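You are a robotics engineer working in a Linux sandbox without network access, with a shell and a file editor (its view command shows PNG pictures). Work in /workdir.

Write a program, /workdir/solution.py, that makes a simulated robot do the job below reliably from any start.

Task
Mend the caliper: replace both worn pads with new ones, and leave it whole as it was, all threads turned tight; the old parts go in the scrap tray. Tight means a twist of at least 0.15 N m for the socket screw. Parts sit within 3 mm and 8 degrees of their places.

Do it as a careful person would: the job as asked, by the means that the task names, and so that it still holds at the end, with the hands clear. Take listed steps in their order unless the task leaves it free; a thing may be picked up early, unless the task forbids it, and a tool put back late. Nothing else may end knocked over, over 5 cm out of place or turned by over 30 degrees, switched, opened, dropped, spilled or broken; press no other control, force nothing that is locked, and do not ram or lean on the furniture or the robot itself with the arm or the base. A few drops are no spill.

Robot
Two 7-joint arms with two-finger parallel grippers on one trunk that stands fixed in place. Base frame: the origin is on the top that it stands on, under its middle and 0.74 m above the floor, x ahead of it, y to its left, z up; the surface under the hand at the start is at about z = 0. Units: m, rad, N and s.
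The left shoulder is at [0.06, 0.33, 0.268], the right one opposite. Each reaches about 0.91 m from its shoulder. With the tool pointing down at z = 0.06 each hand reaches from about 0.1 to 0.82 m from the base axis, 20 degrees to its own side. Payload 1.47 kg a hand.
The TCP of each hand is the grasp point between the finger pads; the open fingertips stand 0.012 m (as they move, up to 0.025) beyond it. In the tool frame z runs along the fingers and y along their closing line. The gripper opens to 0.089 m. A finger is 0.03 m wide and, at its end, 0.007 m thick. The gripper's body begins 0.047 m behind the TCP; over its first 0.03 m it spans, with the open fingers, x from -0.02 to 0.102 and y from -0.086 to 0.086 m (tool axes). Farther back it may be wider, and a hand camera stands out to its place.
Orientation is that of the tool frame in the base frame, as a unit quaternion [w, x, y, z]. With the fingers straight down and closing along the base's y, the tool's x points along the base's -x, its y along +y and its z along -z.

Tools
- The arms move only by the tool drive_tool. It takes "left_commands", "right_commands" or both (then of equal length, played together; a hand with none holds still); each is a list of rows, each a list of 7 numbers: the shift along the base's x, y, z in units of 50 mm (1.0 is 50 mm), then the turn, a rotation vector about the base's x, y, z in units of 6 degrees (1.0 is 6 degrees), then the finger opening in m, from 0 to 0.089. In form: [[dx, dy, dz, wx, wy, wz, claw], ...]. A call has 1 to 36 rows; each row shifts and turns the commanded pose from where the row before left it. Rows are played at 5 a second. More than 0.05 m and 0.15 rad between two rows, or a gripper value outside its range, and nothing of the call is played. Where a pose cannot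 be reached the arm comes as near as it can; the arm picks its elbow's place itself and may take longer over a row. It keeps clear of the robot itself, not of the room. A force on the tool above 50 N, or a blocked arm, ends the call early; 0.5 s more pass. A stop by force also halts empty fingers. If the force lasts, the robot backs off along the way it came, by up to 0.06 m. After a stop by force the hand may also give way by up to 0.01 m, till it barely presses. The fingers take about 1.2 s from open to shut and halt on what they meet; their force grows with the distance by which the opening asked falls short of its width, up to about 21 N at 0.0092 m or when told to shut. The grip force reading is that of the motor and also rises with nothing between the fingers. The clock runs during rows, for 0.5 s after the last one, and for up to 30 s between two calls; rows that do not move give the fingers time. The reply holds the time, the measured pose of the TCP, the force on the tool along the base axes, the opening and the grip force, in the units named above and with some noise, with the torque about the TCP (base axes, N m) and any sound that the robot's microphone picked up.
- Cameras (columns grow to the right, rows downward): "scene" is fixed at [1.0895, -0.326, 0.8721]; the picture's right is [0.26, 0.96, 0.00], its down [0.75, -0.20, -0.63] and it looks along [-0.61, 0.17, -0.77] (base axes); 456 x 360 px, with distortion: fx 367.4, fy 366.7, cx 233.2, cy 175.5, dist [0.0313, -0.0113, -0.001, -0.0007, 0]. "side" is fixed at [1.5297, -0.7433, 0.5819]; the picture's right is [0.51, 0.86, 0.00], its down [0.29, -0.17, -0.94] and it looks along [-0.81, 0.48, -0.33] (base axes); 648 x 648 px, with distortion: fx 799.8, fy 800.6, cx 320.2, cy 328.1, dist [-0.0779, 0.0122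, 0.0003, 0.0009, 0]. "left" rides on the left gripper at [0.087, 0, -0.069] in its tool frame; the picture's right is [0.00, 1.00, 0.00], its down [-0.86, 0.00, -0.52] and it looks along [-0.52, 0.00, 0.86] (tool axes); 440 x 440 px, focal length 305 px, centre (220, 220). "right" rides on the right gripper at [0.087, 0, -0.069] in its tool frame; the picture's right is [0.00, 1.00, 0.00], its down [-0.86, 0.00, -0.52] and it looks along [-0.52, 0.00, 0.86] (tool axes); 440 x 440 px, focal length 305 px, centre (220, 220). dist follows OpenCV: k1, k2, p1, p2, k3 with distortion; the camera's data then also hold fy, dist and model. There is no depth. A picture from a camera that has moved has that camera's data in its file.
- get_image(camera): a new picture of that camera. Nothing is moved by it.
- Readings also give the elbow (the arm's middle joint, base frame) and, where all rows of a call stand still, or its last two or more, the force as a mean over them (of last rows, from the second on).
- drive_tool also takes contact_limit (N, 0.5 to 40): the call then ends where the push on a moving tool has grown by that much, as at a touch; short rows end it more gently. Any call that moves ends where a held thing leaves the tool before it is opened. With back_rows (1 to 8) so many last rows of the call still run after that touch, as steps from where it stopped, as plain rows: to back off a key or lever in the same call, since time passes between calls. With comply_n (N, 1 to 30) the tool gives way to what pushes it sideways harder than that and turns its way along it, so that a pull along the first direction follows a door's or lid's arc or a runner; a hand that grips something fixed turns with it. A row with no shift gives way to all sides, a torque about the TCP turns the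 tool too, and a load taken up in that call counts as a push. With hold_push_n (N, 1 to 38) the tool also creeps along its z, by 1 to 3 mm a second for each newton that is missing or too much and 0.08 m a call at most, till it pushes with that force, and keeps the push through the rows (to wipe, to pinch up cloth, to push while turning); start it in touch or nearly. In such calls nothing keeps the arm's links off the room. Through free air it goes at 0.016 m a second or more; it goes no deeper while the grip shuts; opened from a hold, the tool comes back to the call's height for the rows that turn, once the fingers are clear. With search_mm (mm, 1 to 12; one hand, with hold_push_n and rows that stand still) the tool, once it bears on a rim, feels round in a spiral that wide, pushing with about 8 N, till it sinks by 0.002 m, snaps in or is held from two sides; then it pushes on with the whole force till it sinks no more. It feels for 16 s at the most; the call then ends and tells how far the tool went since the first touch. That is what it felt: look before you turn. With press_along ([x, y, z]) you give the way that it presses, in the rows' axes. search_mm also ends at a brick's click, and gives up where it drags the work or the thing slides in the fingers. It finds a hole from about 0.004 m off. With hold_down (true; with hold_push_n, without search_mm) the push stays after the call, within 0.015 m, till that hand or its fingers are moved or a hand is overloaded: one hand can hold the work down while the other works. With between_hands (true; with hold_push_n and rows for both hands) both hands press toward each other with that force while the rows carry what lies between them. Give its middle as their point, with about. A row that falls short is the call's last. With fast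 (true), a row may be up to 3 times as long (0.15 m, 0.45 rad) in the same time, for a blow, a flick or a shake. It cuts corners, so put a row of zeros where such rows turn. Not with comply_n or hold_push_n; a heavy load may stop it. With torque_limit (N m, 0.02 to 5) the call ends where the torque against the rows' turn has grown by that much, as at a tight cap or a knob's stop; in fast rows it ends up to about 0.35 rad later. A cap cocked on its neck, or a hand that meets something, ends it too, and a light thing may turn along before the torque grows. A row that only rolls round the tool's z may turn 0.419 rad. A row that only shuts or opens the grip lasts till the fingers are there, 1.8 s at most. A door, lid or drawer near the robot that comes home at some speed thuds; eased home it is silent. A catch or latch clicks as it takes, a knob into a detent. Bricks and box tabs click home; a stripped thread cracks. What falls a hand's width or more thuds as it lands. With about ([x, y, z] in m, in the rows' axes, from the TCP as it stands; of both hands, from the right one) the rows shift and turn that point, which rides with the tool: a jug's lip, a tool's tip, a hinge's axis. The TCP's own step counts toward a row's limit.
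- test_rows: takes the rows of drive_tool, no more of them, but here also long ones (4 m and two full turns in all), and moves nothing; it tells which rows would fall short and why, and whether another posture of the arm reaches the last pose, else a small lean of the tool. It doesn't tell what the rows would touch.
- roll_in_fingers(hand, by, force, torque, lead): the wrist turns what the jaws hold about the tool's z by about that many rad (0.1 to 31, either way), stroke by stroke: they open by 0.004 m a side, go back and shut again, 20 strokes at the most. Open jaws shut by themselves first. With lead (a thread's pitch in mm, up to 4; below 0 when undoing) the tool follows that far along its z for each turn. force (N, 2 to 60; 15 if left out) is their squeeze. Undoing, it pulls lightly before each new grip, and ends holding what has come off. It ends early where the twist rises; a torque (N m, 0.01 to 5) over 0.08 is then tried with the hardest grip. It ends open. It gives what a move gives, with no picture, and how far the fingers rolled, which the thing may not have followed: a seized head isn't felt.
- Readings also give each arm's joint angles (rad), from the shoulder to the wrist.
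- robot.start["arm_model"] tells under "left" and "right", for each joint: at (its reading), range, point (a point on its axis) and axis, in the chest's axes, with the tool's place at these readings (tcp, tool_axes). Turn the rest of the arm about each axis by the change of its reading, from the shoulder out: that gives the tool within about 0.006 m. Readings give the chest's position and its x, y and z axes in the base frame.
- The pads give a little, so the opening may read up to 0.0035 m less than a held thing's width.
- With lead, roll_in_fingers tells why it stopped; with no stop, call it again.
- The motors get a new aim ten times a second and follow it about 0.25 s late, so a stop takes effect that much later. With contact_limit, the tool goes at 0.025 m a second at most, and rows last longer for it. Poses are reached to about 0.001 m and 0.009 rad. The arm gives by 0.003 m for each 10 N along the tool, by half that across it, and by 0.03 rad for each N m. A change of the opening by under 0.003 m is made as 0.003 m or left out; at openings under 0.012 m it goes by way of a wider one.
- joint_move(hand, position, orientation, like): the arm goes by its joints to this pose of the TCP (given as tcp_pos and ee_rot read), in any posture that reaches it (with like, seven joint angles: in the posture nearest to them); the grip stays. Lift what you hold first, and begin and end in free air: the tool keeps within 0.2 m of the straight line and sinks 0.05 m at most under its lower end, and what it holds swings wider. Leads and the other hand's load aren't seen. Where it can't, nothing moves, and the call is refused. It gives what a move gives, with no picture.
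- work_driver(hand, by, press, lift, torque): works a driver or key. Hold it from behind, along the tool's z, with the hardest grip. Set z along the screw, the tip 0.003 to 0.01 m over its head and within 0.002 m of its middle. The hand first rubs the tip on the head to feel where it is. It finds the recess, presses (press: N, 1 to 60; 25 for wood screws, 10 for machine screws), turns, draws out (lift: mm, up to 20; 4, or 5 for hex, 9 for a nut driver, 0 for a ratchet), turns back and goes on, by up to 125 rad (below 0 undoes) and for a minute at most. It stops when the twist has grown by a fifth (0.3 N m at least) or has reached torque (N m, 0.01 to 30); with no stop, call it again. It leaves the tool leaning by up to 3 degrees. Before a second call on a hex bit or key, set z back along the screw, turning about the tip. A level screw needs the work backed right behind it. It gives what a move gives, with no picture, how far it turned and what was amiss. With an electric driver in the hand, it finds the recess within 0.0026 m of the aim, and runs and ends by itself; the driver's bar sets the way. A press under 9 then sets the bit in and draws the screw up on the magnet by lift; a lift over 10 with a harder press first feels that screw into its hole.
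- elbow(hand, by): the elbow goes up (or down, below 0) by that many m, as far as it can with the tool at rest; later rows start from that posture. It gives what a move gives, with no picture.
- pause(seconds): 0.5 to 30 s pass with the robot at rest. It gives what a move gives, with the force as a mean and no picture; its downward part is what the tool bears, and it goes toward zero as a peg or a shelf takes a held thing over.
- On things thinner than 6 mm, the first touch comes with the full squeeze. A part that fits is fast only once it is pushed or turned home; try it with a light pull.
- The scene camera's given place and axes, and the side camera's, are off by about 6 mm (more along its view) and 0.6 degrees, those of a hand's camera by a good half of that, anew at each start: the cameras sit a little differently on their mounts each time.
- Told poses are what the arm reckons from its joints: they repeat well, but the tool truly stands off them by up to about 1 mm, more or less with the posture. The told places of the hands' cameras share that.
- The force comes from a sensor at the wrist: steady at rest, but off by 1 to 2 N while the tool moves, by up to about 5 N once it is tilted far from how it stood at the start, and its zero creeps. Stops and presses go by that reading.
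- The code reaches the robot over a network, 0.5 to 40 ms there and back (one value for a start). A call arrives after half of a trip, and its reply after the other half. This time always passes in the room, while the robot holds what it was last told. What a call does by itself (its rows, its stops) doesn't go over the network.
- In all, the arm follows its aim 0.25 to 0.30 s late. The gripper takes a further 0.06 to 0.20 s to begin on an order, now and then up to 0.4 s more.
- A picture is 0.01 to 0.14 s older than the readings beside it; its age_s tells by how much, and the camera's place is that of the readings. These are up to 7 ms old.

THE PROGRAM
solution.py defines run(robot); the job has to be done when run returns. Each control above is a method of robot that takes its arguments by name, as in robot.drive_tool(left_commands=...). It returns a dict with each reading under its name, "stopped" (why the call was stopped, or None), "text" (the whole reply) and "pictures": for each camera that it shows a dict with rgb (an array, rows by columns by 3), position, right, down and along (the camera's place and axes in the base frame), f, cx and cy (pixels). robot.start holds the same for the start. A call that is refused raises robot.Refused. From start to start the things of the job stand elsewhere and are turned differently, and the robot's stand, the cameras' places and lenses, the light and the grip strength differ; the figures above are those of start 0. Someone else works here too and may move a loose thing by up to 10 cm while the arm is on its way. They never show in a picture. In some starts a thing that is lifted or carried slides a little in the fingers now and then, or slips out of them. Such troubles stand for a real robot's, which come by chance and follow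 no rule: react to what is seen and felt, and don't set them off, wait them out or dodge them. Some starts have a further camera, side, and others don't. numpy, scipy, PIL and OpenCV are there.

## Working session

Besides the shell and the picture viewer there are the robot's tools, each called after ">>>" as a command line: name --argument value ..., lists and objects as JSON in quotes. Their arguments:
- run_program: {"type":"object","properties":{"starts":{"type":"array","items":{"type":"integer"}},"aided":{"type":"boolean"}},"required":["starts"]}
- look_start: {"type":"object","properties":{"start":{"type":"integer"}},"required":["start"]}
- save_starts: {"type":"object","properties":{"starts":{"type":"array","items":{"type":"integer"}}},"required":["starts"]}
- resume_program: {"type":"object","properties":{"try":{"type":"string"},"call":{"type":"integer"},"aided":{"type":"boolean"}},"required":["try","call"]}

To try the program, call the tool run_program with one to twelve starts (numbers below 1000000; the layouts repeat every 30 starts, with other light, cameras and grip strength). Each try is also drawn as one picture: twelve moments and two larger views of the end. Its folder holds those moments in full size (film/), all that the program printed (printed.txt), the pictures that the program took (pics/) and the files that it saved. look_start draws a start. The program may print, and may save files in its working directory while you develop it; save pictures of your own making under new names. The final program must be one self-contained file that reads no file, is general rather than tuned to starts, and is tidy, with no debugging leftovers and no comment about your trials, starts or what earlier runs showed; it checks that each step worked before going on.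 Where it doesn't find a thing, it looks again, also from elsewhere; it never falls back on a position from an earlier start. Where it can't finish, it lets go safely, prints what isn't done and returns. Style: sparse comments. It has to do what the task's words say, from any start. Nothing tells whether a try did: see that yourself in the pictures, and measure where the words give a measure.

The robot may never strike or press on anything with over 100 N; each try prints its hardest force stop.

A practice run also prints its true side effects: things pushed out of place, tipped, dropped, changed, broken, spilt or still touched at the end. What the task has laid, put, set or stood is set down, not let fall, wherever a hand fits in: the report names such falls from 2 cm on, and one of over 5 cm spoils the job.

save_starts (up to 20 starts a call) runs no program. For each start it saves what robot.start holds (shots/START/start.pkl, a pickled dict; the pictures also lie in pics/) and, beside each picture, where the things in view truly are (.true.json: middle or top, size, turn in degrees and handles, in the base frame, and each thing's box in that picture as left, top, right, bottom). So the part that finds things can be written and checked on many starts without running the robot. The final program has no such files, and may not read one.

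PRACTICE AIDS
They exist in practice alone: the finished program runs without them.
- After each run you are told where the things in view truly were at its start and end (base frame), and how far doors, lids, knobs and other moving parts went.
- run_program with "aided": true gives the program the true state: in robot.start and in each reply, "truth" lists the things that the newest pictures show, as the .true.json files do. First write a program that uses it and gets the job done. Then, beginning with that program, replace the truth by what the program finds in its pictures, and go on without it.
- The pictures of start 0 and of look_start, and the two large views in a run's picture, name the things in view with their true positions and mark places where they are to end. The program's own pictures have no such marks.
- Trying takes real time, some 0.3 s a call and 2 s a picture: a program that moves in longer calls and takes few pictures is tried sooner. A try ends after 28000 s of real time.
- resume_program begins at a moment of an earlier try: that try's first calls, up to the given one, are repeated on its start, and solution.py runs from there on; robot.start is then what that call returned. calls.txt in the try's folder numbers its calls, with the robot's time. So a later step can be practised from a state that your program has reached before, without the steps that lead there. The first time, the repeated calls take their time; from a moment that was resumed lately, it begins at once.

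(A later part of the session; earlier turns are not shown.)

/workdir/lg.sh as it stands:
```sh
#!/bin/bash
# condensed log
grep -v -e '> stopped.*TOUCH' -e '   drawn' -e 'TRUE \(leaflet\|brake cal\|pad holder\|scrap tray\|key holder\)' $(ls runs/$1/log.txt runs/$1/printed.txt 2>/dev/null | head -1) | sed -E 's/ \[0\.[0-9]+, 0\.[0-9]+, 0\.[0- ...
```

```bash
cd /workdir && ./lg.sh 051_start173 150 | grep -v -e poised -e settle -e 'TRUE \(new\|worn\|pad spring\|retain\)' | sed -n '14,170p'
```

```text
[22 28s] worn pad 1 [ 0.5832 -0.1241 0.038 ] 135.0092
[22 28s] spring 1 [ 0.583 -0.1242 0.09 ] 135.0092
[22 28s] new pad 2 [ 0.6963 -0.3688 0.0048] 121.1086
[22 28s] worn pad 2 [ 0.5488 -0.1584 0.038 ] -44.9908
[22 28s] spring 2 [ 0.5489 -0.1583 0.09 ] 135.0092
[22 28s] ===== 0 undo screw 1
[22 28s] take key 0.018 [ 0. 0. -1.] [ 0.6459 -0.4529 0.0062]
[25 36s] locate holder 0.8165 [-0.2 -0.2 -0. -0.2 -0.1 0.8]
[25 36s] inspect key 0.776 [-0.3 -0.2 0.1 -2.6 4.5 1.1]
[27 37s] locate holder 0.866 [-0.3 -0.2 -0.2 2. -0.2 0.2]
[27 37s] inspect key 0.8911 [ 0.3 0. -0.5 1.8 -4.5 -0.1]
[30 42s] gripped 0.0176 [ 0.2 -0.1 -0.1 -1.6 2.2 -1.4] [0.09 0.25 0.07]
[35 52s] TRUE hex key [0.63, -0.136, 0.198] 53.0
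[35 52s] gauge key 0.8421 [-0.3 -0.7 0.2 -5.9 -0.1 0.9] 0.0176
[35 52s] locate caliper 0.8832 [ 0.4 -0.4 -0.1 -1.1 -0.6 -1. ]
[37 57s] felt -0.0003 [-0.5 -0.46 3.17]
[39 61s] felt 0.0004 [-0.69 -0.15 2.17]
[40 62s] BINDS True [-0.1 0.2 -0.7] [-0.03 -0.01 0.01] -0.0032
[45 69s] stroke [-0.2575 0.6011 0.5113] [-1.1 1.1 4.4] [ 0.03 0.11 -0.01] [ 0.548 -2.463] None
[48 78s] stroke [-0.1791 0.4467 1.6106] [-1.2 -0.1 4.3] [-0.1 0.17 -0.01] [ 0.56 -2.45] None
[49 79s] BINDS True [ 0.1 0.1 -0.5] [-0.03 0.02 0.01] -0.0027
[52 87s] stroke [-0.2459 0.5344 2.611 ] [-1.5 0.1 4.8] [-0.1 0.17 0. ] [ 0.574 -2.456] None
[58 99s] stroke [-0.4133 0.358 8.0109] [-1.3 -0.5 4. ] [-0.05 0.11 -0.01] [ 0.572 -2.443] None
[59 101s] BINDS True [ 0.1 0.2 -0.7] [-0.04 0.02 0.01] -0.0019
[64 113s] TRUE socket screw [0.607, -0.1, 0.118] -17.0
[64 113s] TRUE hex key [0.63, -0.136, 0.193] 52.0
[64 113s] gauge wide 0 0.5696 0.7848 [ 0.3 -0.2 -5. -1.9 -4.1 -1.5]
[64 113s] gauge key 0.7848 [ 0.1 -0.4 -5. -4.4 -1. -1.5] 0.018
[64 113s] SLID
[64 113s] locate caliper 0.8535 [-0.1 0.1 -0.2 -1.1 -0.3 0.4]
[66 117s] felt -0.0001 [-0.93 -0.1 2.9 ]
[68 121s] felt 0.0038 [-0.57 0.12 2.23]
[69 122s] BINDS True [ 0. 0.3 -0.8] [-0.05 0.01 0.01] -0.003
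[73 129s] stroke [-0.2994 -0.1681 4.2299] [-1.3 -0.1 4.5] [-0.13 0.14 -0.01] [ 0.567 -2.457] None
[77 139s] stroke [-0.3239 -0.142 5.2314] [-1.4 -1.7 3.1] [-0.15 0.16 0. ] [ 0.571 -2.45 ] None
[80 148s] stroke [0.0004 0.0067 6.2292] [-1.7 -1.3 4.8] [-0.13 0.21 -0.01] [ 0.574 -2.459] None
[84 157s] stroke [0.137 0.0728 7.1309] [-0.4 -1.3 4.3] [-0.14 0.06 0. ] [ 0.574 -2.454] None
[85 158s] BINDS True [ 0. 0.2 -0.8] [-0.03 0. 0.01] -0.0024
[88 167s] stroke [0.1641 0.1208 7.4298] [-0.7 -1.1 4.8] [0.01 0.25 0. ] [ 0.578 -2.454] None
[89 168s] BINDS True [-0.2 0.2 -0.5] [-0.03 -0.01 0.01] -0.0016
[93 174s] TRUE socket screw [0.606, -0.1, 0.122] 53.0
[93 174s] TRUE hex key [0.629, -0.106, 0.198] -8.0
[93 174s] gauge key 0.7922 [-0. 0.4 0.8 2.5 -2.9 -1.7] 0.018
[93 174s] locate caliper 0.8834 [-0.2 0.2 0.2 -0.1 -0. -0. ]
[95 178s] felt -0.0004 [-0.63 0.02 3.35]
[97 182s] felt 0.0079 [-0.48 -0.03 3.08]
[98 184s] BINDS True [ 0. 0.4 -1.1] [-0.05 0.01 0. ] -0.0019
[99 185s] STATE 1
[99 185s] ===== 1 undo screw 2
[103 196s] TRUE socket screw [0.607, -0.1, 0.122] 49.0
[103 196s] TRUE hex key [0.628, -0.135, 0.196] 48.0
[103 196s] gauge key 0.7848 [-0.3 -0. -0.3 -0.2 0.7 0.2] 0.018
[103 196s] locate caliper 0.8673 [ 0.1 -0.2 0.1 -0.1 0.4 -0.5]
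[105 200s] felt 0.0001 [-1.08 -0.22 3.59]
[107 204s] felt 0.0002 [-0.48 -0.01 1.73]
[111 211s] stroke [-0.4917 -0.1255 5.3602] [-2.6 -0.1 5.6] [0.01 0.33 0.01] [-0.012 -2.628] None
[116 224s] TRUE socket screw [0.525, -0.182, 0.115] 38.0
[116 224s] TRUE hex key [0.628, -0.133, 0.193] 48.0
[116 224s] gauge wide 0 0.5679 0.8 [ 0.1 -0.1 -5.2 2. -4.8 -0.8]
[116 224s] gauge key 0.8 [ 0. -0.1 -5.2 -2.1 -4.7 -0.7] 0.018
[116 224s] SLID
[116 224s] locate caliper 0.8705 [-0.2 0. 0.1 0. 0.3 -0.8]
[118 229s] felt -0.0008 [-0.89 -0.33 3.1 ]
[120 233s] felt 0.0015 [-0.55 0.01 1.71]
[121 234s] BINDS True [ 0.1 0. -0.3] [0.01 0.01 0.01] -0.0031
[125 240s] stroke [-0.0974 -0.0694 1.7519] [-0.9 0.2 4.2] [-0.06 0.13 -0.02] [-0.208 -2.642] None
[128 249s] stroke [-0.1976 -0.3684 2.8519] [-1.2 -0.4 5.5] [-0.05 0.21 -0.01] [-0.037 -2.63 ] None
[131 258s] stroke [-0.1028 -0.2892 3.9505] [-0.5 0.4 3.7] [-0.01 0.09 0. ] [ 0.073 -2.625] None
[134 266s] stroke [-0.0192 -0.4612 4.7519] [-0.5 0.2 3.8] [-0.04 0.1 0. ] [ 0.141 -2.616] None
[137 275s] stroke [-0.0769 -0.2727 6.0523] [-1.1 -0.2 3.7] [-0.01 0.06 -0.01] [ 0.182 -2.621] None
[140 284s] stroke [-0.4716 0.3494 13.3541] [-2.5 -0.2 6. ] [0.01 0.3 0.01] [ 0.201 -2.616] None
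[145 296s] TRUE socket screw [0.525, -0.182, 0.121] -23.0
[145 296s] TRUE hex key [0.628, -0.133, 0.191] 48.0
[145 296s] gauge wide 0 0.5506 0.875 [ 0.2 0.3 -6.8 3.1 -5.9 -1.5]
[145 296s] gauge key 0.875 [ 0.4 0.1 -6.8 -2.3 -6.3 -1.5] 0.018
[145 296s] SLID
[145 296s] locate caliper 0.8622 [ 0.1 0. 0.1 -0.2 -0.1 0.4]
[147 303s] TRUE hex key [0.645, -0.454, 0.1] -136.0
[147 303s] gauge key 0.8523 [-0.2 -0.1 -0.6 0.6 2.7 0.8] 0.018
[147 303s] locate holder 0.8349 [-0.2 0.1 -0.1 -1.3 0.2 0.9]
[152 312s] lowered key 0.0001 T [-0.1 0.2 0.5] [ 0.2 -0.2 0.1 1.3 1.2 1.2]
[153 312s] TRUE hex key [0.646, -0.453, 0.054] -136.0
[153 312s] locate holder 0.8298 [-0. 0. -0. -1.3 0.3 -0.4]
[155 315s] take key 0.018 [ 0. 0. -1.] [ 0.6454 -0.4533 0.0059]
[157 317s] TRUE hex key [0.646, -0.455, 0.054] -136.0
[157 317s] locate holder 0.5917 [-0.1 0.1 -0.1 -3. -2.4 3. ]
[157 317s] inspect key 0.816 [ 1.4 -2.9 -0.1 8.1 -3.1 5.3]
[159 318s] locate holder 0.798 [ 0.3 -0.2 -0.1 1. -1. -3.2]
[159 318s] inspect key 0.8182 [-0.5 1.4 -0.3 16.2 4.6 -0.8]
[163 323s] gripped 0.0176 [ 0.5 -0.8 -0.5 4.2 1.6 -0.5] [-0.25 0.42 0.25]
[168 334s] TRUE hex key [0.63, -0.134, 0.18] 48.0
[168 334s] gauge wide 0 0.2346 0.7978 [ -0.9 -1.8 -15.3 -2.9 -3.7 -0.4]
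[168 334s] gauge key 0.7978 [ -2. -0.7 -15.3 -4.7 -0.4 -0.4] 0.018
[168 334s] SLID
[168 334s] locate caliper 0.8918 [ 0.3 -0.3 -0.1 -0.4 -0.1 -0.2]
[170 341s] TRUE hex key [0.645, -0.454, 0.099] -136.0
[170 341s] gauge key 0.764 [ 0.5 0.5 -0.8 1.2 0.9 1.1] 0.018
[170 341s] locate holder 0.8182 [ 1.1 -1.2 0.1 -1.4 0.6 3.4]
[176 350s] lowered key 0.0028 T [0. 0.1 0.5] [-0.1 -0.3 2.8 -4.3 -2.3 1.9]
[177 350s] TRUE hex key [0.646, -0.456, 0.054] -136.0
[177 350s] locate holder 0.8085 [-0.3 -0.8 0.1 -1.1 0.6 -7. ]
[179 353s] take key 0.018 [ 0. 0. -1.] [ 0.6465 -0.4546 0.0086]
[181 355s] TRUE hex key [0.648, -0.456, 0.054] -136.0
[181 355s] locate holder 0.6603 [ 2.9 -3.1 -0.5 -2.9 5.3 4.8]
[181 355s] inspect key 0.8261 [-0.3 0.6 -0.4 5.1 5.2 0.2]
[183 356s] locate holder 0.6502 [-0.7 -0.3 -0.7 -1.2 5.5 -3.1]
[183 356s] inspect key 0.7672 [-1.2 0.8 -0.6 10.7 11.1 0.9]
[186 360s] gripped 0.0176 [-0.2 0.3 -0.7 -1.8 -6.5 -2.4] [-0.14 0.48 0.03]
[191 371s] TRUE hex key [0.631, -0.133, 0.199] 47.0
[191 371s] gauge key 0.8553 [ 0.4 -0.6 -0.2 -9.1 -1.2 -2.7] 0.0176
[191 371s] locate caliper 0.8821 [-0.4 0.3 0.3 0.5 1. 0.2]
[193 375s] felt -0.0001 [-0.76 -0.13 3.14]
[195 379s] felt 0.0072 [-0.96 -0.13 3.35]
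[196 380s] BINDS True [ 0. 0.1 -0.6] [-0.03 0.02 0.01] -0.0017
[200 387s] stroke [0.0717 0.1934 7.1337] [-1.7 -0.3 5.3] [-0.06 0.18 0.01] [-0.051 -2.625] None
[207 399s] stroke [-0.0886 1.3615 12.6674] [-5.7 -1.9 4.3] [-0.21 0.54 0. ] [ 0.08 -2.615] None
[212 412s] TRUE socket screw [0.525, -0.182, 0.122] 50.0
[212 412s] TRUE hex key [0.632, -0.131, 0.192] 47.0
[212 412s] gauge key 0.7975 [ -0.5 -1. -4.6 -10.2 2.2 -0.7] 0.018
[212 412s] SLID
[212 412s] locate caliper 0.8663 [ 0.4 0. -0. 0.4 0.7 0.9]
[214 416s] felt 0.0008 [-1.01 -0.36 3.58]
[216 420s] felt -0.005 [ 0.28 0.26 -0.66]
[220 426s] TRUE socket screw [0.525, -0.183, 0.122] 56.0
[220 426s] TRUE hex key [0.631, -0.131, 0.198] 47.0
[220 426s] gauge key 0.8861 [ 0.1 0.6 -0.4 4.1 4.6 -0.1] 0.018
[220 426s] locate caliper 0.8135 [-0.1 -0.1 0. 0.1 0.4 -1.9]
[222 431s] felt 0.0001 [-1.05 -0.3 3.16]
[224 434s] felt -0.0055 [ 0.27 0.29 -0.6 ]
[228 440s] TRUE socket screw [0.525, -0.182, 0.122] 62.0
[228 440s] TRUE hex key [0.63, -0.132, 0.2] 47.0
[228 440s] gauge key 0.8734 [ 0.3 0.7 -0.4 5.3 2.9 -0.6] 0.018
[228 440s] locate caliper 0.8705 [-0.1 0.1 -0.2 -0.6 -0.6 -0.2]
[230 445s] felt 0.0001 [-0.7 0.05 2.66]
[232 449s] felt -0.0027 [ 0.75 0.87 -0.14]
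[233 451s] TROUBLE a screw could not be turned out
[236 459s] TRUE socket screw [0.525, -0.182, 0.122] 49.0
[236 459s] TRUE hex key [0.651, -0.456, 0.102] -137.0
[236 459s] gauge key 0.7975 [ 0.6 1.1 -0.7 8.9 0.4 0.2] 0.018
[236 459s] SLID
[236 459s] locate holder 0.8108 [-2.3 2.9 0.5 1.3 -1.4 -3. ]
[239 466s] lowered key 0.0005 T [-0.2 0. 0.5] [ 0.4 0. 0.5 2. -5.3 1. ]
[240 466s] TRUE hex key [0.646, -0.455, 0.054] -137.0
[240 466s] locate holder 0.8105 [ 0.4 -0.2 0.6 1.6 -1.8 -1. ]
[242 469s] take key 0.018 [ 0. 0. -1.] [ 0.6465 -0.4556 0.0054]
[244 471s] TRUE hex key [0.646, -0.456, 0.054] -137.0
[244 471s] locate holder 0.8356 [ 0.1 0.1 0.4 5.5 -2.4 -1.7]
[244 471s] inspect key 0.784 [-0.4 -0.3 0.3 -2.6 4. 5. ]
[246 472s] locate holder 0.8608 [-0.2 0.1 -0.4 3.6 -0.1 -1.1]
[246 472s] inspect key 0.8812 [ 0.2 0.1 -0.4 2.3 -3.9 -0.6]
[249 477s] gripped 0.0176 [ 0.8 1. -0.3 -6.7 3.2 -1. ] [0.3 0.02 0.02]
[254 487s] TRUE hex key [0.63, -0.136, 0.199] 47.0
[254 487s] gauge key 0.8026 [ 0.2 -0.1 0.3 -0.3 -3.2 0.9] 0.0176
[254 487s] locate caliper 0.8711 [ 0.1 -0.1 -0.2 -0.6 -0.3 2.3]
[256 492s] felt -0.0008 [-0.66 -0.16 3.03]
[258 496s] felt 0.0078 [-0.68 0.17 3.26]
[262 501s] <drive_tool> stopped in row 10 (right hand): the held thing left the tool; the comm
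```

```bash
cd /workdir && cat pic.py t38.py; python3 t38.py 051 | cut -c1-420 | head -60
```

```text
import sys,glob
def pics(run):
    calls=[int(l.split()[0]) for l in open(f'runs/{run}/calls.txt') if 'get_image' in l]
    fs=sorted(glob.glob(f'runs/{run}/pics/*.png'),key=lambda f:int(f.split('/')[-1].split('_')[0]))
    return dict(zip(calls[::-1],fs[::-1]))
if __name__=='__main__':
    from mont import mont
    P=pics(sys.argv[1]); mont([P[int(c)] for c in sys.argv[4:]],'v/a.png',int(sys.argv[2]),float(sys.argv[3]))
import glob,re,sys
for f in sorted(glob.glob('runs/%s*/log.txt'%sys.argv[1])):
    out=None
    for l in open(f):
        if '=====' in l:
            if out: print(f[14:17],' '.join(out)[:230])
            out=[l.split()[-3][:4]+l.split()[-1]] if 'screw' in l else None
        if out is None: continue
        if '] stroke' in l: out.append('%.1f'%float(re.findall(r'[-\d.]+',l.split('stroke')[1].split(']')[0])[2])+('!' if 'stopped' in l else ''))
        if '] felt' in l: out.append('f%.1f'%(1000*float(l.split()[3])))
        if 'gripped' in l: out.append('G')
        if 'TROUBLE' in l: out.append('TR')
    if out: print(f[14:17],' '.join(out)[:230])
164 undo1 G f1.6 f0.3 0.2 -0.1 0.4 1.2 7.3 G f1.6 f-2.9 f0.1 f-3.0 f1.3 f-7.8 TR G f1.7 f2.1 1.8 2.3 2.2 2.5 2.8 3.1 3.5 3.8 4.4 4.5 4.8 5.0 5.8 6.0 6.1 6.1 f0.0 f7.6 7.1 7.3 7.3 f-0.5 f8.0
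164 undo2 f1.2 f0.3 0.6 2.1 7.9 f1.4 f2.0 1.7 2.7 3.6 4.6 5.5 6.3 6.4 f-0.3 f7.8
164 tigh1 G f1.3 f8.2 12.0 f0.8 f8.0 6.8 6.4 5.9 5.3 5.0 4.7 4.3 4.2 3.6 3.4 2.8 2.7 9.0 G f0.6 f3.7 2.6 2.2 1.9 1.8 1.6 0.8 0.5 -0.0 -0.2 -0.4 -0.9! f0.7 f0.6
164 tigh2 f-0.5 f7.8 6.1 5.3 4.0 3.5 2.8 1.5 1.1 4.8 G f0.6 f2.7 0.8 -0.2 -1.2 -1.5 -1.6! f1.4 f0.0
169 undo1 G f0.4 f0.1 0.7 2.0 2.8 3.6 4.9 5.7 6.9 7.0 7.2 f-0.9 f8.0
169 undo2 f0.2 f0.4 0.8 1.8 2.8 3.9 5.0 5.8 6.8 7.1 f-0.5 f7.9
169 tigh1 G f0.7 f7.8 6.1 5.1 4.2 2.9 1.9 0.9 -0.3 -0.3! f-0.5 f0.8
169 tigh2 f-0.0 f-1.4 -3.8 -3.8 -10.4 G f-0.5 f7.7 6.3 5.4 4.2 4.0 2.0 0.9 -0.0 -0.1! f0.3 f0.3
170 undo1 G f-0.7 f0.8 0.7 1.6 2.5 6.5 f-0.0 f4.3 4.5 8.2 f1.5 f5.8 6.3 7.3 7.2 f0.4 f7.9
170 undo2 f0.2 f0.4 0.7 5.1 f0.8 f2.3 2.6 3.9 4.5 5.4 7.3 7.3 f-0.3 f7.6
170 tigh1 G f-0.7 f12.5 f1.2 f7.7 6.5 5.5 4.6 6.4 5.6 4.6 f0.9 f4.3 1.7 0.6 0.0! f0.4 f2.8 -0.2! f-0.0 f2.8 7.6! f1.3 f2.5 4.9 -0.1! f-0.2 f0.9 0.0! G f-1.4 f0.5
170 tigh2 f-0.3 f7.9 6.6 6.6 5.0 3.9 2.8 1.9 0.8 -0.1! f0.3 f0.4
172 undo1 G f1.1 f0.4 0.8 2.0 2.5 3.2 4.2 5.4 6.2 7.0 7.0 f-0.4 f7.9
172 undo2 f1.8 f0.5 0.6 1.4 2.6 3.6 4.9 5.3 6.4 6.8 f-0.2 f8.1
172 tigh1 G f-0.2 f7.8 6.2 5.1 4.2 3.1 2.0 0.8 -0.2 -0.4! f-0.3 f0.6
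172 tigh2 f0.8 f8.0 6.4 8.4 7.6 6.4 f0.2 f4.0 2.5 1.4 0.1 -0.1! f-0.5 f0.7
173 undo1 G f-0.3 f0.4 0.5 1.6 2.6 8.0 f-0.1 f3.8 4.2 5.2 6.2 7.1 7.4 f-0.4 f7.9
173 undo2 f0.1 f0.2 5.4 f-0.8 f1.5 1.8 2.9 4.0 4.8 6.1 13.4 G G f-0.1 f7.2 7.1 12.7 f0.8 f-5.0 f0.1 f-5.5 f0.1 f-2.7 TR G f-0.8 f7.8 TR TR TR TR TR TR
174 undo1 G f0.4 f0.6 0.8 2.2 2.8 3.7 4.9 6.0 7.0 7.2 f-0.3 f8.2
174 undo2 f0.0 f0.1 0.5 1.3 2.4 3.4 4.5 5.4 6.5 6.6 6.6 f-0.6 f8.0
174 tigh1 G f1.1 f8.1 6.4 5.5 4.4 3.4 2.4 1.0 -0.2 -0.3! f-0.5 f0.7
174 tigh2 f-0.2 f8.0 6.6 5.6 4.5 3.3 2.2 1.1 0.0 -0.5! f-0.5 f0.4
176 undo1 G f-0.3 f0.5 1.1 2.3 3.2 4.0 5.0 6.0 6.9 10.5 G f-0.0 f7.9 7.6 f-0.6 f8.0
176 undo2 f-0.4 f0.3 1.0 1.8 2.8 6.7 f-0.6 f3.9 4.7 5.4 6.3 7.2 7.1 f-0.2 f7.8
176 tigh1 G f-1.0 f7.6 5.9 10.0 f-0.6 f5.6 3.6 5.9 4.8 3.7 f-0.9 f1.6 -0.5 -0.6! f0.2 f-0.1
176 tigh2 f0.5 f8.2 6.3 5.3 4.1 3.0 2.2 1.0 0.0 -0.2! f-0.5 f0.6
177 undo1 G f-0.4 f0.3 0.7 1.6 2.5 3.6 4.7 5.6 6.4 6.8 f-0.0 f8.1
177 undo2 f-0.6 f0.6 0.8 1.9 3.0 3.6 4.6 5.5 6.5 7.2 f0.6 f7.8
177 tigh1 G f-0.6 f7.7 6.2 5.2 4.4 3.2 2.1 1.0 -0.1 -0.3! f-0.7 f0.4
177 tigh2 f0.5 f-5.0 f0.2 f-2.8 f0.2 f7.6 6.3 5.0 4.1 3.0 2.1 1.0 -0.2 -0.5! f-0.5 f0.5
178 undo1 G f-0.0 f0.6 0.9 1.7 2.9 3.8 4.9 5.9 7.0 7.1 f-0.1 f8.0
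178 undo2 f0.2 f0.1 0.4 1.3 2.3 3.3 4.3 5.2 6.3 6.2 6.4 f-1.0 f7.7
178 tigh1 G f-0.0 f8.1 6.9 5.8 5.1 3.8 3.0 1.9 0.8 -0.0! f0.0 f0.2
178 tigh2 f-0.2 f8.0 6.5 5.4 4.8 3.7 2.6 1.8 1.0 -0.3 -0.9! f-0.3 f0.2
179 undo1 G f1.3 f0.5 0.2 0.3 6.8 G f-1.4 f-6.5 G f2.1 f1.1 5.4 G f0.8 f1.2 5.5 f0.7 f1.1 1.1 4.4 f0.4 f2.3 2.1 2.1 2.5 3.2 3.5 3.8 4.4 4.6 5.1 5.5 6.1 6.2 6.3 6.9 13.1 G f1.6 f7.2 8.8 7.3 7.6 7.5 f1.2 f7.8
179 undo2 f0.3 f0.4 0.1 0.4 0.9 1.1 1.6 1.8 2.3 5.7 f0.2 f3.5 3.5 10.7 G TR G G f0.9 f4.4 4.8 5.3 5.5 5.7 f-0.0 f6.6 7.0 7.0 f-0.0 f7.6
179 tigh1 G f0.7 f8.1 14.2 f1.1 f7.9 7.0 6.5 5.9 5.5 5.4 4.7 4.3 4.2 3.8 3.0 2.4 2.1 3.8 2.7 2.6 2.0 0.9 0.8 0.2 -0.1 -0.5 -1.1! G TR G G f0.4 f0.4 -0.2! f0.9 f2.0 -0.2! f0.9 f2.5 -0.2! f0.2 f0.6 4.6 G f0.5 f0.6 4.8 f-0.3 f0.8 -0.1! f
179 tigh2 f-0.4 f7.5 5.3 4.3 3.5 2.0 1.5 0.2 -0.9 1.9! f2.9 f0.3 -0.4! f-1.0 f-7.0 f-0.9 f0.1
```

```bash
cd /workdir && ./lg.sh 051_start173 250 | grep -v -e 'TRUE \(new\|worn\|pad spring\|retain\)' | awk -F'[][ ]' '$2>=200 && $2<=216 || $2>=256' | head -70; sed -n '213,217p' runs/051_start173/calls.txt | cut -c1-600; ls runs/051_start173
```

```text
[200 387s] stroke [0.0717 0.1934 7.1337] [-1.7 -0.3 5.3] [-0.06 0.18 0.01] [-0.051 -2.625] None
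[202 391s] settle [0.7566 0.3959 1.8133]
[203 392s] settle [0.6427 0.611 0.7072]
[204 393s] settle [0.7574 0.5871 0.4976]
[205 394s] settle [0.5574 0.4871 0.4976]
[206 395s] poised [-0.61 -0.4918 -0.0888] [-3.1 -3.5 -3.3] [-0.36 0.32 0.02]
[207 399s] stroke [-0.0886 1.3615 12.6674] [-5.7 -1.9 4.3] [-0.21 0.54 0. ] [ 0.08 -2.615] None
[212 412s] TRUE socket screw [0.525, -0.182, 0.122] 50.0
[212 412s] TRUE hex key [0.632, -0.131, 0.192] 47.0
[212 412s] gauge key 0.7975 [ -0.5 -1. -4.6 -10.2 2.2 -0.7] 0.018
[212 412s] SLID
[212 412s] locate caliper 0.8663 [ 0.4 0. -0. 0.4 0.7 0.9]
[214 416s] felt 0.0008 [-1.01 -0.36 3.58]
[216 420s] felt -0.005 [ 0.28 0.26 -0.66]
[256 492s] felt -0.0008 [-0.66 -0.16 3.03]
[258 496s] felt 0.0078 [-0.68 0.17 3.26]
[260 498s] settle [-0.4575 0.8677 1.4153]
[261 499s] poised [-0.2041 -0.0384 0.5854] [ 0.1 0.1 -0.7] [-0.04 0.04 0. ]
[262 501s] <drive_tool> stopped in row 10 (right hand): the held thing left the tool; the comm
[262 501s] TROUBLE the key has slipped out of the fingers
[266 507s] TRUE socket screw [0.606, -0.1, 0.122] 48.0
[266 507s] TRUE socket screw [0.524, -0.182, 0.122] 50.0
[266 507s] TRUE hex key [0.516, -0.174, 0.178] 50.0
[271 513s] spot key [(0.0, 0.0), (0.35, 0.24), (0.16, 0.12), (0.14, 0.28), (0.12, 0.24), (0.1, 0.04), (0.1, 0.04)]
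[277 524s] spot key [(0.0, 0.0), (0.27, 0.17), (0.21, 0.24), (0.53, 0.35), (0.27, 0.32), (0.56, 0.52), (0.29, 0.31), (0.05, 0.0), (0.05, 0.0)]
[284 536s] spot key [(0.0, 0.0), (0.38, 0.26), (0.42, 0.44), (0.46, 0.46), (0.26, 0.32), (0.42, 0.43), (0.19, 0.11), (0.19, 0.11)]
[291 549s] spot key [(0.0, 0.0), (0.23, 0.17), (0.52, 0.5), (0.12, 0.09), (0.05, 0.0), (0.05, 0.0)]
[297 560s] spot key [(0.0, 0.0), (0.49, 0.36), (0.45, 0.42), (0.22, 0.16), (0.21, 0.14), (0.21, 0.14)]
[304 572s] spot key [(0.0, 0.0), (0.49, 0.35), (0.11, 0.07), (0.2, 0.29), (0.05, 0.0), (0.05, 0.0)]
[310 582s] spot key [(0.0, 0.0), (0.41, 0.31), (0.33, 0.19), (0.05, 0.0), (0.05, 0.0)]
[317 594s] spot key [(0.0, 0.0), (0.48, 0.38), (0.23, 0.16), (0.34, 0.36), (0.13, 0.07), (0.13, 0.07)]
[323 603s] spot key [(0.0, 0.0), (0.28, 0.19), (0.15, 0.12), (0.27, 0.27), (0.05, 0.0), (0.05, 0.0)]
[323 603s] TROUBLE the key is lost
[324 607s] <drive_tool> right hand out of reach, approached as far as the arm can: row 7 (row 7: the arm is stretched; short by 0.005 m and 0.0 rad)
[332 616s] spot key [(0.0, 0.0), (0.33, 0.23), (0.22, 0.16), (0.25, 0.34), (0.11, 0.06), (0.11, 0.06)]
[338 627s] spot key [(0.0, 0.0), (0.21, 0.15), (0.42, 0.27), (0.35, 0.39), (0.27, 0.31), (0.05, 0.0), (0.05, 0.0)]
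[345 641s] spot key [(0.0, 0.0), (0.35, 0.24), (0.43, 0.45), (0.18, 0.11), (0.18, 0.11)]
[352 655s] spot key [(0.0, 0.0), (0.18, 0.12), (0.54, 0.52), (0.14, 0.11), (0.23, 0.28), (0.05, 0.0), (0.05, 0.0)]
[358 668s] spot key [(0.0, 0.0), (0.34, 0.24), (0.24, 0.18), (0.21, 0.15), (0.21, 0.15)]
[365 680s] spot key [(0.0, 0.0), (0.47, 0.32), (0.1, 0.07), (0.05, 0.0), (0.05, 0.0)]
[371 691s] spot key [(0.0, 0.0), (0.38, 0.2), (0.22, 0.27), (0.05, 0.0), (0.05, 0.0)]
[378 703s] spot key [(0.0, 0.0), (0.46, 0.36), (0.22, 0.15), (0.35, 0.35), (0.11, 0.05), (0.11, 0.05)]
[384 713s] spot key [(0.0, 0.0), (0.31, 0.23), (0.21, 0.13), (0.61, 0.53), (0.05, 0.0), (0.05, 0.0)]
[384 713s] TROUBLE the key is lost
[385 718s] <drive_tool> right hand out of reach, approached as far as the arm can: row 7 (row 7: the arm is stretched; short by 0.007 m and 0.0 rad)
[393 726s] spot key [(0.0, 0.0), (0.12, 0.06), (0.29, 0.21), (0.75, 0.22), (0.75, 0.22)]
[401 742s] spot key [(0.0, 0.0), (0.17, 0.24), (0.1, 0.04), (0.1, 0.04)]
[401 742s] hunt key 0.1692 0.2368 None [ 0.7115 -0.3813 0.0314] [[0.8, 0.61, -0.0], [-0.04, 0.06, 1.0], [0.6, -0.79, 0.07]]
[409 754s] spot key [(0.0, 0.0), (0.35, 0.24), (0.42, 0.27), (0.27, 0.31), (0.2, 0.27), (0.28, 0.31), (0.05, 0.0), (0.05, 0.0)]
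[415 764s] spot key [(0.0, 0.0), (0.43, 0.31), (0.22, 0.15), (0.27, 0.32), (0.09, 0.21), (0.21, 0.14), (0.21, 0.14)]
[422 776s] spot key [(0.0, 0.0), (0.38, 0.31), (0.47, 0.47), (0.43, 0.32), (0.44, 0.5), (0.05, 0.0), (0.05, 0.0)]
[428 786s] spot key [(0.0, 0.0), (0.29, 0.22), (0.39, 0.35), (0.37, 0.28), (0.1, 0.05), (0.1, 0.05)]
[435 798s] spot key [(0.0, 0.0), (0.48, 0.34), (0.09, 0.06), (0.05, 0.0), (0.05, 0.0)]
[441 807s] spot key [(0.0, 0.0), (0.31, 0.22), (0.36, 0.29), (0.05, 0.0), (0.05, 0.0)]
[448 820s] spot key [(0.0, 0.0), (0.5, 0.38), (0.21, 0.15), (0.17, 0.22), (0.12, 0.06), (0.12, 0.06)]
[454 829s] spot key [(0.0, 0.0), (0.34, 0.24), (0.16, 0.1), (0.38, 0.37), (0.69, 0.6), (0.05, 0.0), (0.05, 0.0)]
[454 829s] TROUBLE the key is lost
[455 834s] <drive_tool> right hand out of reach, approached as far as the arm can: row 7 (row 7: the arm is stretched; short by 0.005 m and 0.0 rad)
[463 842s] spot key [(0.0, 0.0), (0.23, 0.16), (0.21, 0.15), (0.1, 0.04), (0.1, 0.04)]
[469 853s] spot key [(0.0, 0.0), (0.32, 0.21), (0.33, 0.37), (0.4, 0.25), (0.27, 0.32), (0.05, 0.0), (0.05, 0.0)]
[476 867s] spot key [(0.0, 0.0), (0.37, 0.25), (0.42, 0.45), (0.2, 0.12), (0.2, 0.12)]
[483 881s] spot key [(0.0, 0.0), (0.27, 0.19), (0.12, 0.08), (0.27, 0.32), (0.05, 0.0), (0.05, 0.0)]
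[489 892s] spot key [(0.0, 0.0), (0.35, 0.25), (0.22, 0.16), (0.01, 0.15), (0.22, 0.16), (0.22, 0.16)]
[496 903s] spot key [(0.0, 0.0), (0.55, 0.41), (0.09, 0.06), (0.34, 0.38), (0.05, 0.0), (0.05, 0.0)]
[502 915s] spot key [(0.0, 0.0), (0.35, 0.27), (0.37, 0.22), (0.05, 0.0), (0.05, 0.0)]
[509 926s] spot key [(0.0, 0.0), (0.49, 0.37), (0.22, 0.16), (0.1, 0.03), (0.1, 0.03)]
[515 937s] spot key [(0.0, 0.0), (0.24, 0.16), (0.22, 0.15), (0.62, 0.53), (0.05, 0.0), (0.05, 0.0)]
[515 937s] TROUBLE the key is lost
[516 941s] <drive_tool> right hand out of reach, approached as far as the arm can: row 7 (row 7: the arm is stretched; short by 0.006 m and 0.0 rad)
[524 950s] spot key [(0.0, 0.0), (0.41, 0.28), (0.19, 0.13), (0.1, 0.04), (0.1, 0.04)]
213 414.3 s drive_tool
214 416.4 s drive_tool
215 418.2 s drive_tool
216 420.4 s drive_tool
217 421.6 s drive_tool
calls.txt
film
film.png
log.txt
pics
printed.txt
solution.py
state_022.pkl
state_099.pkl
```

```bash
cd /workdir && grep get_image runs/051_start173/calls.txt | awk '$1>=205 && $1<=280 {printf "%s ", $1}'; python3 pic.py 051_start173 3 1.0 212 220 254 266 268 271 2>&1 | tail -1
```

```text
212 220 228 236 240 244 246 254 266 268 271 273 275 277 280 
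```

View /workdir/v/a.png

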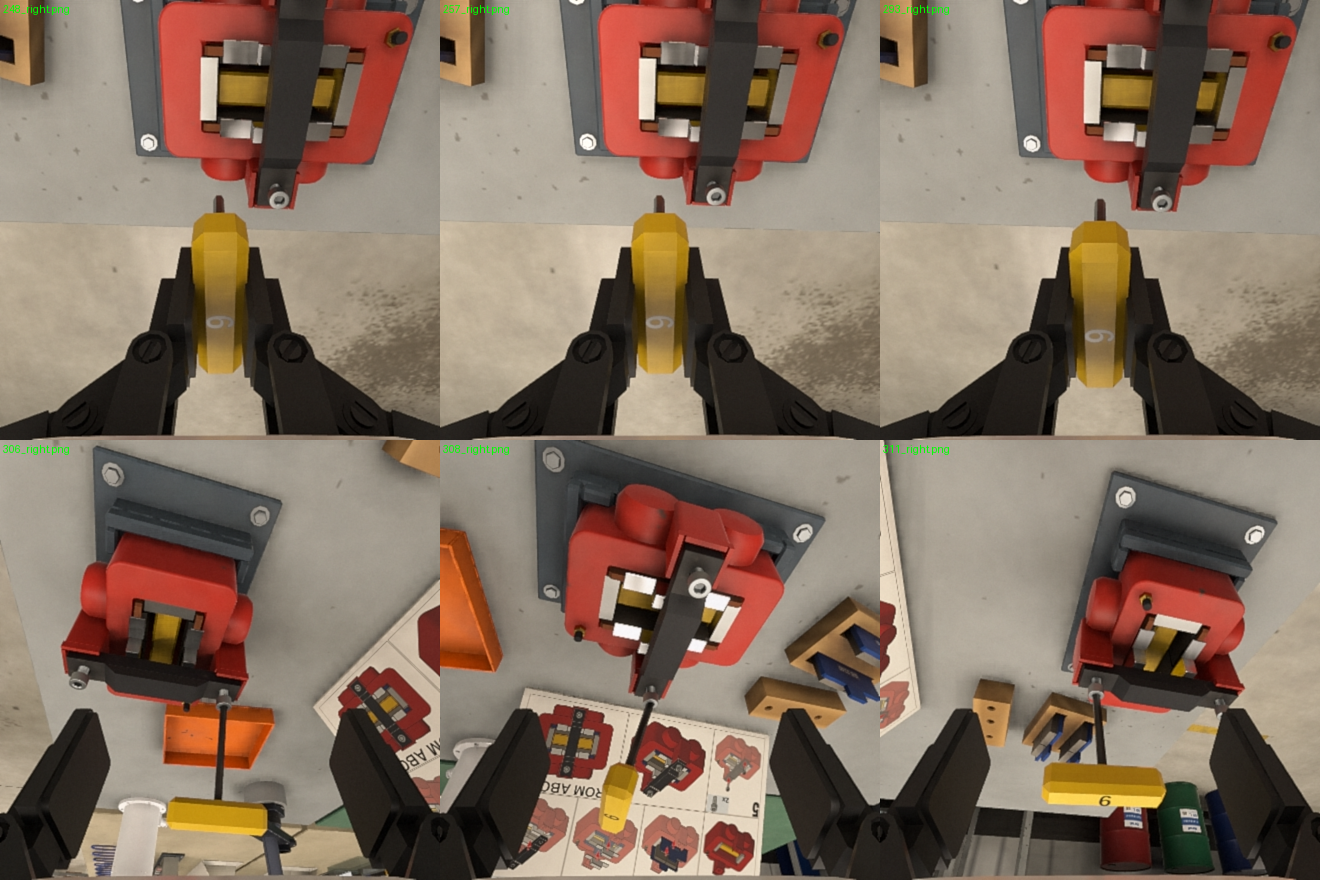

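```bash
cd /workdir && cat t30.py; cat src/30_vision.py | sed -n 1,242p | grep -n -e '^def ' -e '^class ' -e '    def ' -e '"""'; ./lg.sh 051_start164 150 | grep -v -e 'TRUE \(new\|worn\|pad spring\|retain\)' | awk -F'[][ ]' '$2>=20 && $2<=140' | grep -v -e 'new pad' -e 'worn pad' -e '] spring'| head -110
```

```text
import sys,glob,pickle,json
src=''.join(open(f).read() for f in sorted(glob.glob('src/*.py'))); exec(src)
def trace(*a): pass
from pic import pics
from PIL import Image
def getview(run,call,opening=0.0177):
    st=pickle.load(open(sorted(glob.glob(f'runs/{run}/state_*.pkl'))[0],'rb'))
    f=pics(run)[call]; d=json.load(open(f[:-4]+'.json')); d['rgb']=np.array(Image.open(f))
    tool=camera_pose(d)@inv(CAMERA_IN_TOOL)
    return View(d,st['mount'],placed(tool,finger_boxes(opening))),tool
def overlay(view,shape,T,crop,s):
    x0,y0,x1,y1=crop
    im=cv2.resize(np.uint8(np.sqrt(view.rgb[y0:y1,x0:x1]/255)*255),None,fx=s,fy=s,interpolation=cv2.INTER_CUBIC)
    if shape is not None:
        p,uv,n=view.edges_of(shape,T,[])
        for u,v in uv: cv2.circle(im,(int((u-x0+.5)*s),int((v-y0+.5)*s)),2,(255,0,0),-1)
    return im
if __name__=='__main__':
    ims=[]
    for run,call in (('042_start156',32),('042_start156',85),('042_start156',137),('042_start157',32)):
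        try: v,tool=getview(run,call)
        except KeyError: print(list(pics(run))[-20:]); continue
        ims.append(overlay(v,KEY,tool@inv(min(GRIPS[KEY],key=lambda g:g.cost).tool),(175,200,275,430),5))
    Image.fromarray(np.hstack(ims)).save('v/a.png')
4:def camera_pose(picture):
9:class View:
10:    """One picture with its camera's pose and the boxes of the hand that may hide things in it."""
12:    def __init__(self, picture, mount=np.eye(4), blinds=()):
23:    def pixels(self, x, y, z):
24:        """Columns and rows of points given in the camera's frame."""
33:    def project(self, points, camera=None):
36:    def inside(self, uv, rim=3):
39:    def read(self, maps, layers, points, shifts):
40:        """For each shift of the points, the values of their layers there and which of them are in the picture."""
49:    def tint_maps(self):
50:        """For each tint, how well each pixel suits it, from 0 to 255."""
61:    def edge_maps(self):
62:        """For eight directions, the distance in eighths of a pixel to an edge that runs across it."""
73:    def without(self, boxes):
74:        """This view with all clues wiped out where the boxes show."""
81:    def edges_of(self, shape, T, others):
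82:        """The shape's edge points that show, with their pixels and the normals there."""
92:    def edge_offsets(self, uv, normals, radius):
93:        """How far along each normal the likeliest edge lies, and a weight for it."""
106:def grid(a, b, span, step):
107:    """Shifts on a square lattice in the plane of the directions a and b."""
112:def thinned(count, most):
116:def scan(shape, poses, shifts, views, others=(), blur=2 * MM):
117:    """The best of the poses, each tried with each shift, by edges and colours; with its score from 0 to 1."""
142:def refine(shape, T, views, spread, others=(), axes=None, radii=(4, 3, 2.5, 2, 1.5, 1.5)):
143:    """Fits the edges. The pose may move by about spread (3 shifts, 3 turns) in the frame axes.
145:    Gives the pose and the share of the edge points that lie on an edge."""
168:def spread_of(x, y, z, rx, ry, rz):
169:    """A spread from mm and degrees."""
176:def yawed(T, angles):
180:def search(shape, poses, views, span, others=()):
181:    """Finds a thing that stands on the bench within span of one of the poses."""
186:def sight(shape, T, view, spread, others):
187:    """Fits a shape near the pose T. Gives the pose and the share of its edges that match."""
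194:def climb(shape, T, views, others):
195:    """Fits a shape that may lie any way, from a rough pose. Gives the pose and the share of its edges that match."""
204:def likely_spots(views, tint, height, width, centre, radius):
205:    """The places on the bench, within radius of centre, where most of a colour shows at that height."""
220:def mount_from(shape, T, views):
221:    """The hand camera's true pose against its told one, and the pose of the shape, from several views."""
234:    def misses(x):
[20 25s] find holder 1 0.787 [ 0.5641 -0.474 0. ] [0.93, 0.34] [ 0.5717 -0.4709] 103.9231
[22 27s] find rack 1 0.6971 [ 0.7201 -0.469 0. ] [0.49, 0.47] [ 0.7196 -0.4673] 82.9768
[32 65s] TROUBLE the rack is not to be seen
[33 73s] <drive_tool> right hand out of reach, approached as far as the arm can: row 2 (row 2: the arm is stretched; short by 0.018 m and 0.0 rad)
[37 77s] leaflet 1 0.734 [ 0.418 -0.1963] 90.0
[47 88s] find tray 1 0.794 [0.671 0.0703 0. ] [0.93, 0.93] [0.6719 0.0698] 173.2538
[49 90s] find holder 1 0.8134 [ 0.57 -0.4733 0. ] [0.91, 0.29] [ 0.5715 -0.4706] 103.8187
[51 92s] find rack 1 0.6872 [ 0.726 -0.4683 0. ] [0.55, 0.48] [ 0.7185 -0.4681] 83.2136
[51 92s] STATE 0
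[51 92s] caliper [ 0.699 -0.2003 -0. ] 89.8302
[51 92s] leaflet [ 0.418 -0.1963 0. ] 90.0
[51 92s] bar [ 0.699 -0.2003 0.109 ] 89.8302
[51 92s] tray [0.6719 0.0698 0.0002] 173.2538
[51 92s] holder [ 0.5715 -0.4706 0.0001] 103.8187
[51 92s] rack [ 0.7185 -0.4681 -0.0005] 83.2136
[51 92s] key [ 0.5799 -0.5046 0.0061] -166.1809
[51 92s] ===== 0 undo screw 1
[51 92s] take key 0.018 [-0.34 0. -0.94] [ 0.5799 -0.5046 0.0061]
[54 102s] locate holder 0.851 [ 0.4 -0.8 0.2 1.2 -0.4 -1.7]
[54 102s] inspect key 0.872 [-0.3 0.7 -0. 7.3 3.1 0.7]
[56 103s] locate holder 0.8051 [-0.1 0. 0.3 -1.8 0.3 -0. ]
[56 103s] inspect key 0.8522 [ 0.5 -1.1 0.3 -12.4 -3.5 -0.3]
[59 107s] gripped 0.018 [ 0.4 0.3 0.6 -0.7 7.3 -0.6] [ 0.85 -0.44 0.31]
[64 115s] TRUE hex key [0.631, -0.161, 0.196] 130.0
[64 115s] gauge key 0.7193 [-3.7 0.3 0.1 -1.1 43.7 -1.6] 0.018
[64 115s] SLID
[64 115s] locate caliper 0.8755 [-0.8 -0.2 0.2 0.1 0.4 -0.8]
[66 119s] felt 0.0016 [-0.37 -0.66 3.6 ]
[68 123s] felt 0.0003 [ 0.48 -0.3 2.14]
[69 124s] BINDS True [ 0.8 -0.1 -0.4] [ 0. 0.14 -0.03] -0.0034
[71 126s] settle [ 0.6685 -0.7517 -0.3047]
[72 127s] settle [-0.6315 0.5483 -0.2047]
[73 128s] poised [-0.0685 0.3517 -0.1953] [ 0.6 -0.3 -0.8] [ 0.03 0.09 -0.02]
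[74 132s] stroke [1.2625 0.7015 0.2134] [1.6 0.6 5.4] [0.07 0.13 0.03] [ 0.595 -1.04 ] None
[75 133s] BINDS True [ 0.6 0. -0.2] [-0.02 0.08 0.01] -0.0027
[77 138s] poised [-0.3959 0.0358 0.4042] [ 0.8 -0.5 -0.6] [ 0.05 0.13 -0.01]
[78 142s] stroke [ 0.9447 0.4196 -0.0862] [1.7 0.2 4.2] [-0.03 0.07 0.03] [ 0.557 -1.058] None
[79 144s] BINDS True [ 0.6 -0.2 -0.2] [0.01 0.09 0.02] -0.0026
[81 148s] settle [ 0.4388 -0.7175 -1.0017]
[82 149s] poised [ 0.121 -0.2008 -0.0979] [ 0.9 -0.2 -0.6] [ 0.01 0.14 -0.02]
[83 153s] stroke [1.349 0.6353 0.4118] [1.2 0.8 3.9] [0.08 0.06 0.01] [ 0.529 -1.065] None
[84 154s] BINDS True [ 0.5 -0.5 -0.4] [0.05 0.07 0.02] -0.0025
[86 159s] poised [-0.1129 -0.1514 0.2042] [ 1. -0.5 -0.5] [ 0.07 0.14 -0.01]
[87 163s] stroke [0.9884 0.2938 1.2074] [ 1. -0.2 4.3] [0.01 0.11 0.01] [ 0.506 -1.075] None
[88 164s] BINDS True [ 0.6 0. -0.1] [-0.04 0.08 0.01] -0.0019
[90 169s] poised [-0.479 -0.4008 0.1101] [ 1.1 0. -0.5] [ 0. 0.15 -0.04]
[91 173s] stroke [ 0.4447 -0.9981 7.3232] [ 0.3 -1.1 3.5] [-0.11 0.15 0.03] [ 0.476 -1.079] None
[92 175s] BINDS True [ 0.6 -0.1 -0.2] [-0.01 0.1 0.03] -0.0022
[96 182s] TRUE socket screw [0.758, -0.2, 0.116] 124.0
[96 182s] TRUE hex key [0.63, -0.162, 0.198] 133.0
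[96 182s] gauge wide -4 0.5179 0.6102 [-5. 5.2 -1.6 63.6 65.8 -0.6]
[96 182s] gauge wide 4 0.6102 0.8269 [ 4.3 -4.3 0.6 -58.3 -52.6 2.7]
[96 182s] gauge key 0.8269 [-6. -0.2 0.6 0.6 78.5 2.6] 0.018
[96 182s] SLID
[96 182s] locate caliper 0.8978 [ 0.2 0.1 0.1 -0. 0.6 0.1]
[98 186s] TRUE hex key [0.58, -0.507, 0.101] -166.0
[98 186s] gauge key 0.8824 [-0. 0. -0.4 1.2 0.1 1.1] 0.018
[98 186s] locate holder 0.8317 [ 0.2 0.2 0. -0.7 -0.4 1.6]
[99 187s] settle [-0.2459 1.3528 -0.8874]
[101 193s] lowered key 0.0011 T [ 0.8 -0.1 0.8] [-0.1 0. 1.1 1.4 0.6 0.1]
[102 193s] TRUE hex key [0.58, -0.506, 0.054] -166.0
[102 193s] locate holder 0.7816 [ -1.1 -0.2 0.2 -0.2 0.1 -16.4]
[104 195s] take key 0.018 [-0.34 0. -0.94] [ 0.5803 -0.5052 0.0077]
[106 200s] TRUE hex key [0.581, -0.503, 0.054] -166.0
[106 200s] locate holder 0.61 [-0.9 4. -0.2 -0.7 0.7 -0.4]
[106 200s] inspect key 0.8435 [ 1.5 -0.4 0.2 -10.1 6.5 -5.8]
[108 201s] locate holder 0.6218 [-0.7 -0. -0.1 -2.5 2.1 2.3]
[108 201s] inspect key 0.7478 [ -1.1 -1.5 0.7 -17.2 13.8 0.6]
[111 206s] gripped 0.018 [ 0.1 0. -0. 3.4 -4.7 -3.4] [ 1.16 -0.38 0.41]
[116 214s] TRUE hex key [0.628, -0.16, 0.196] 130.0
[116 214s] gauge key 0.8621 [ 0.3 0.1 -0.5 1.6 -5. -1. ] 0.018
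[116 214s] locate caliper 0.9062 [-0.1 0.2 -0. -0. 0.6 0.5]
[118 218s] felt 0.0016 [ 0.06 -0.39 3.7 ]
[120 222s] felt -0.0029 [ 0.53 -0.58 1.23]
[124 228s] TRUE hex key [0.608, -0.2, 0.195] 130.0
[124 228s] gauge key 0.9138 [ 0.5 0. 0.9 -0.9 -5.3 1. ] 0.018
[124 228s] locate caliper 0.886 [-0.1 -0.2 0.1 0.5 0.7 -1.7]
[126 232s] felt 0.0001 [ 0.16 -0.84 3.71]
[128 236s] felt -0.003 [ 0.6 -0.67 2.04]
[132 242s] TRUE hex key [0.608, -0.201, 0.195] 130.0
[132 242s] gauge key 0.8448 [ 0.6 0.1 1.3 -1.7 -9.5 -0.5] 0.018
[132 242s] SLID
[132 242s] locate caliper 0.9039 [-0. -0. -0.1 0.6 0.4 0.6]
[134 246s] felt 0.0013 [ 0.54 -0.44 3.55]
[136 250s] felt -0.0078 [ 0.8 -0.71 0.16]
[137 253s] TROUBLE a screw could not be turned out
```

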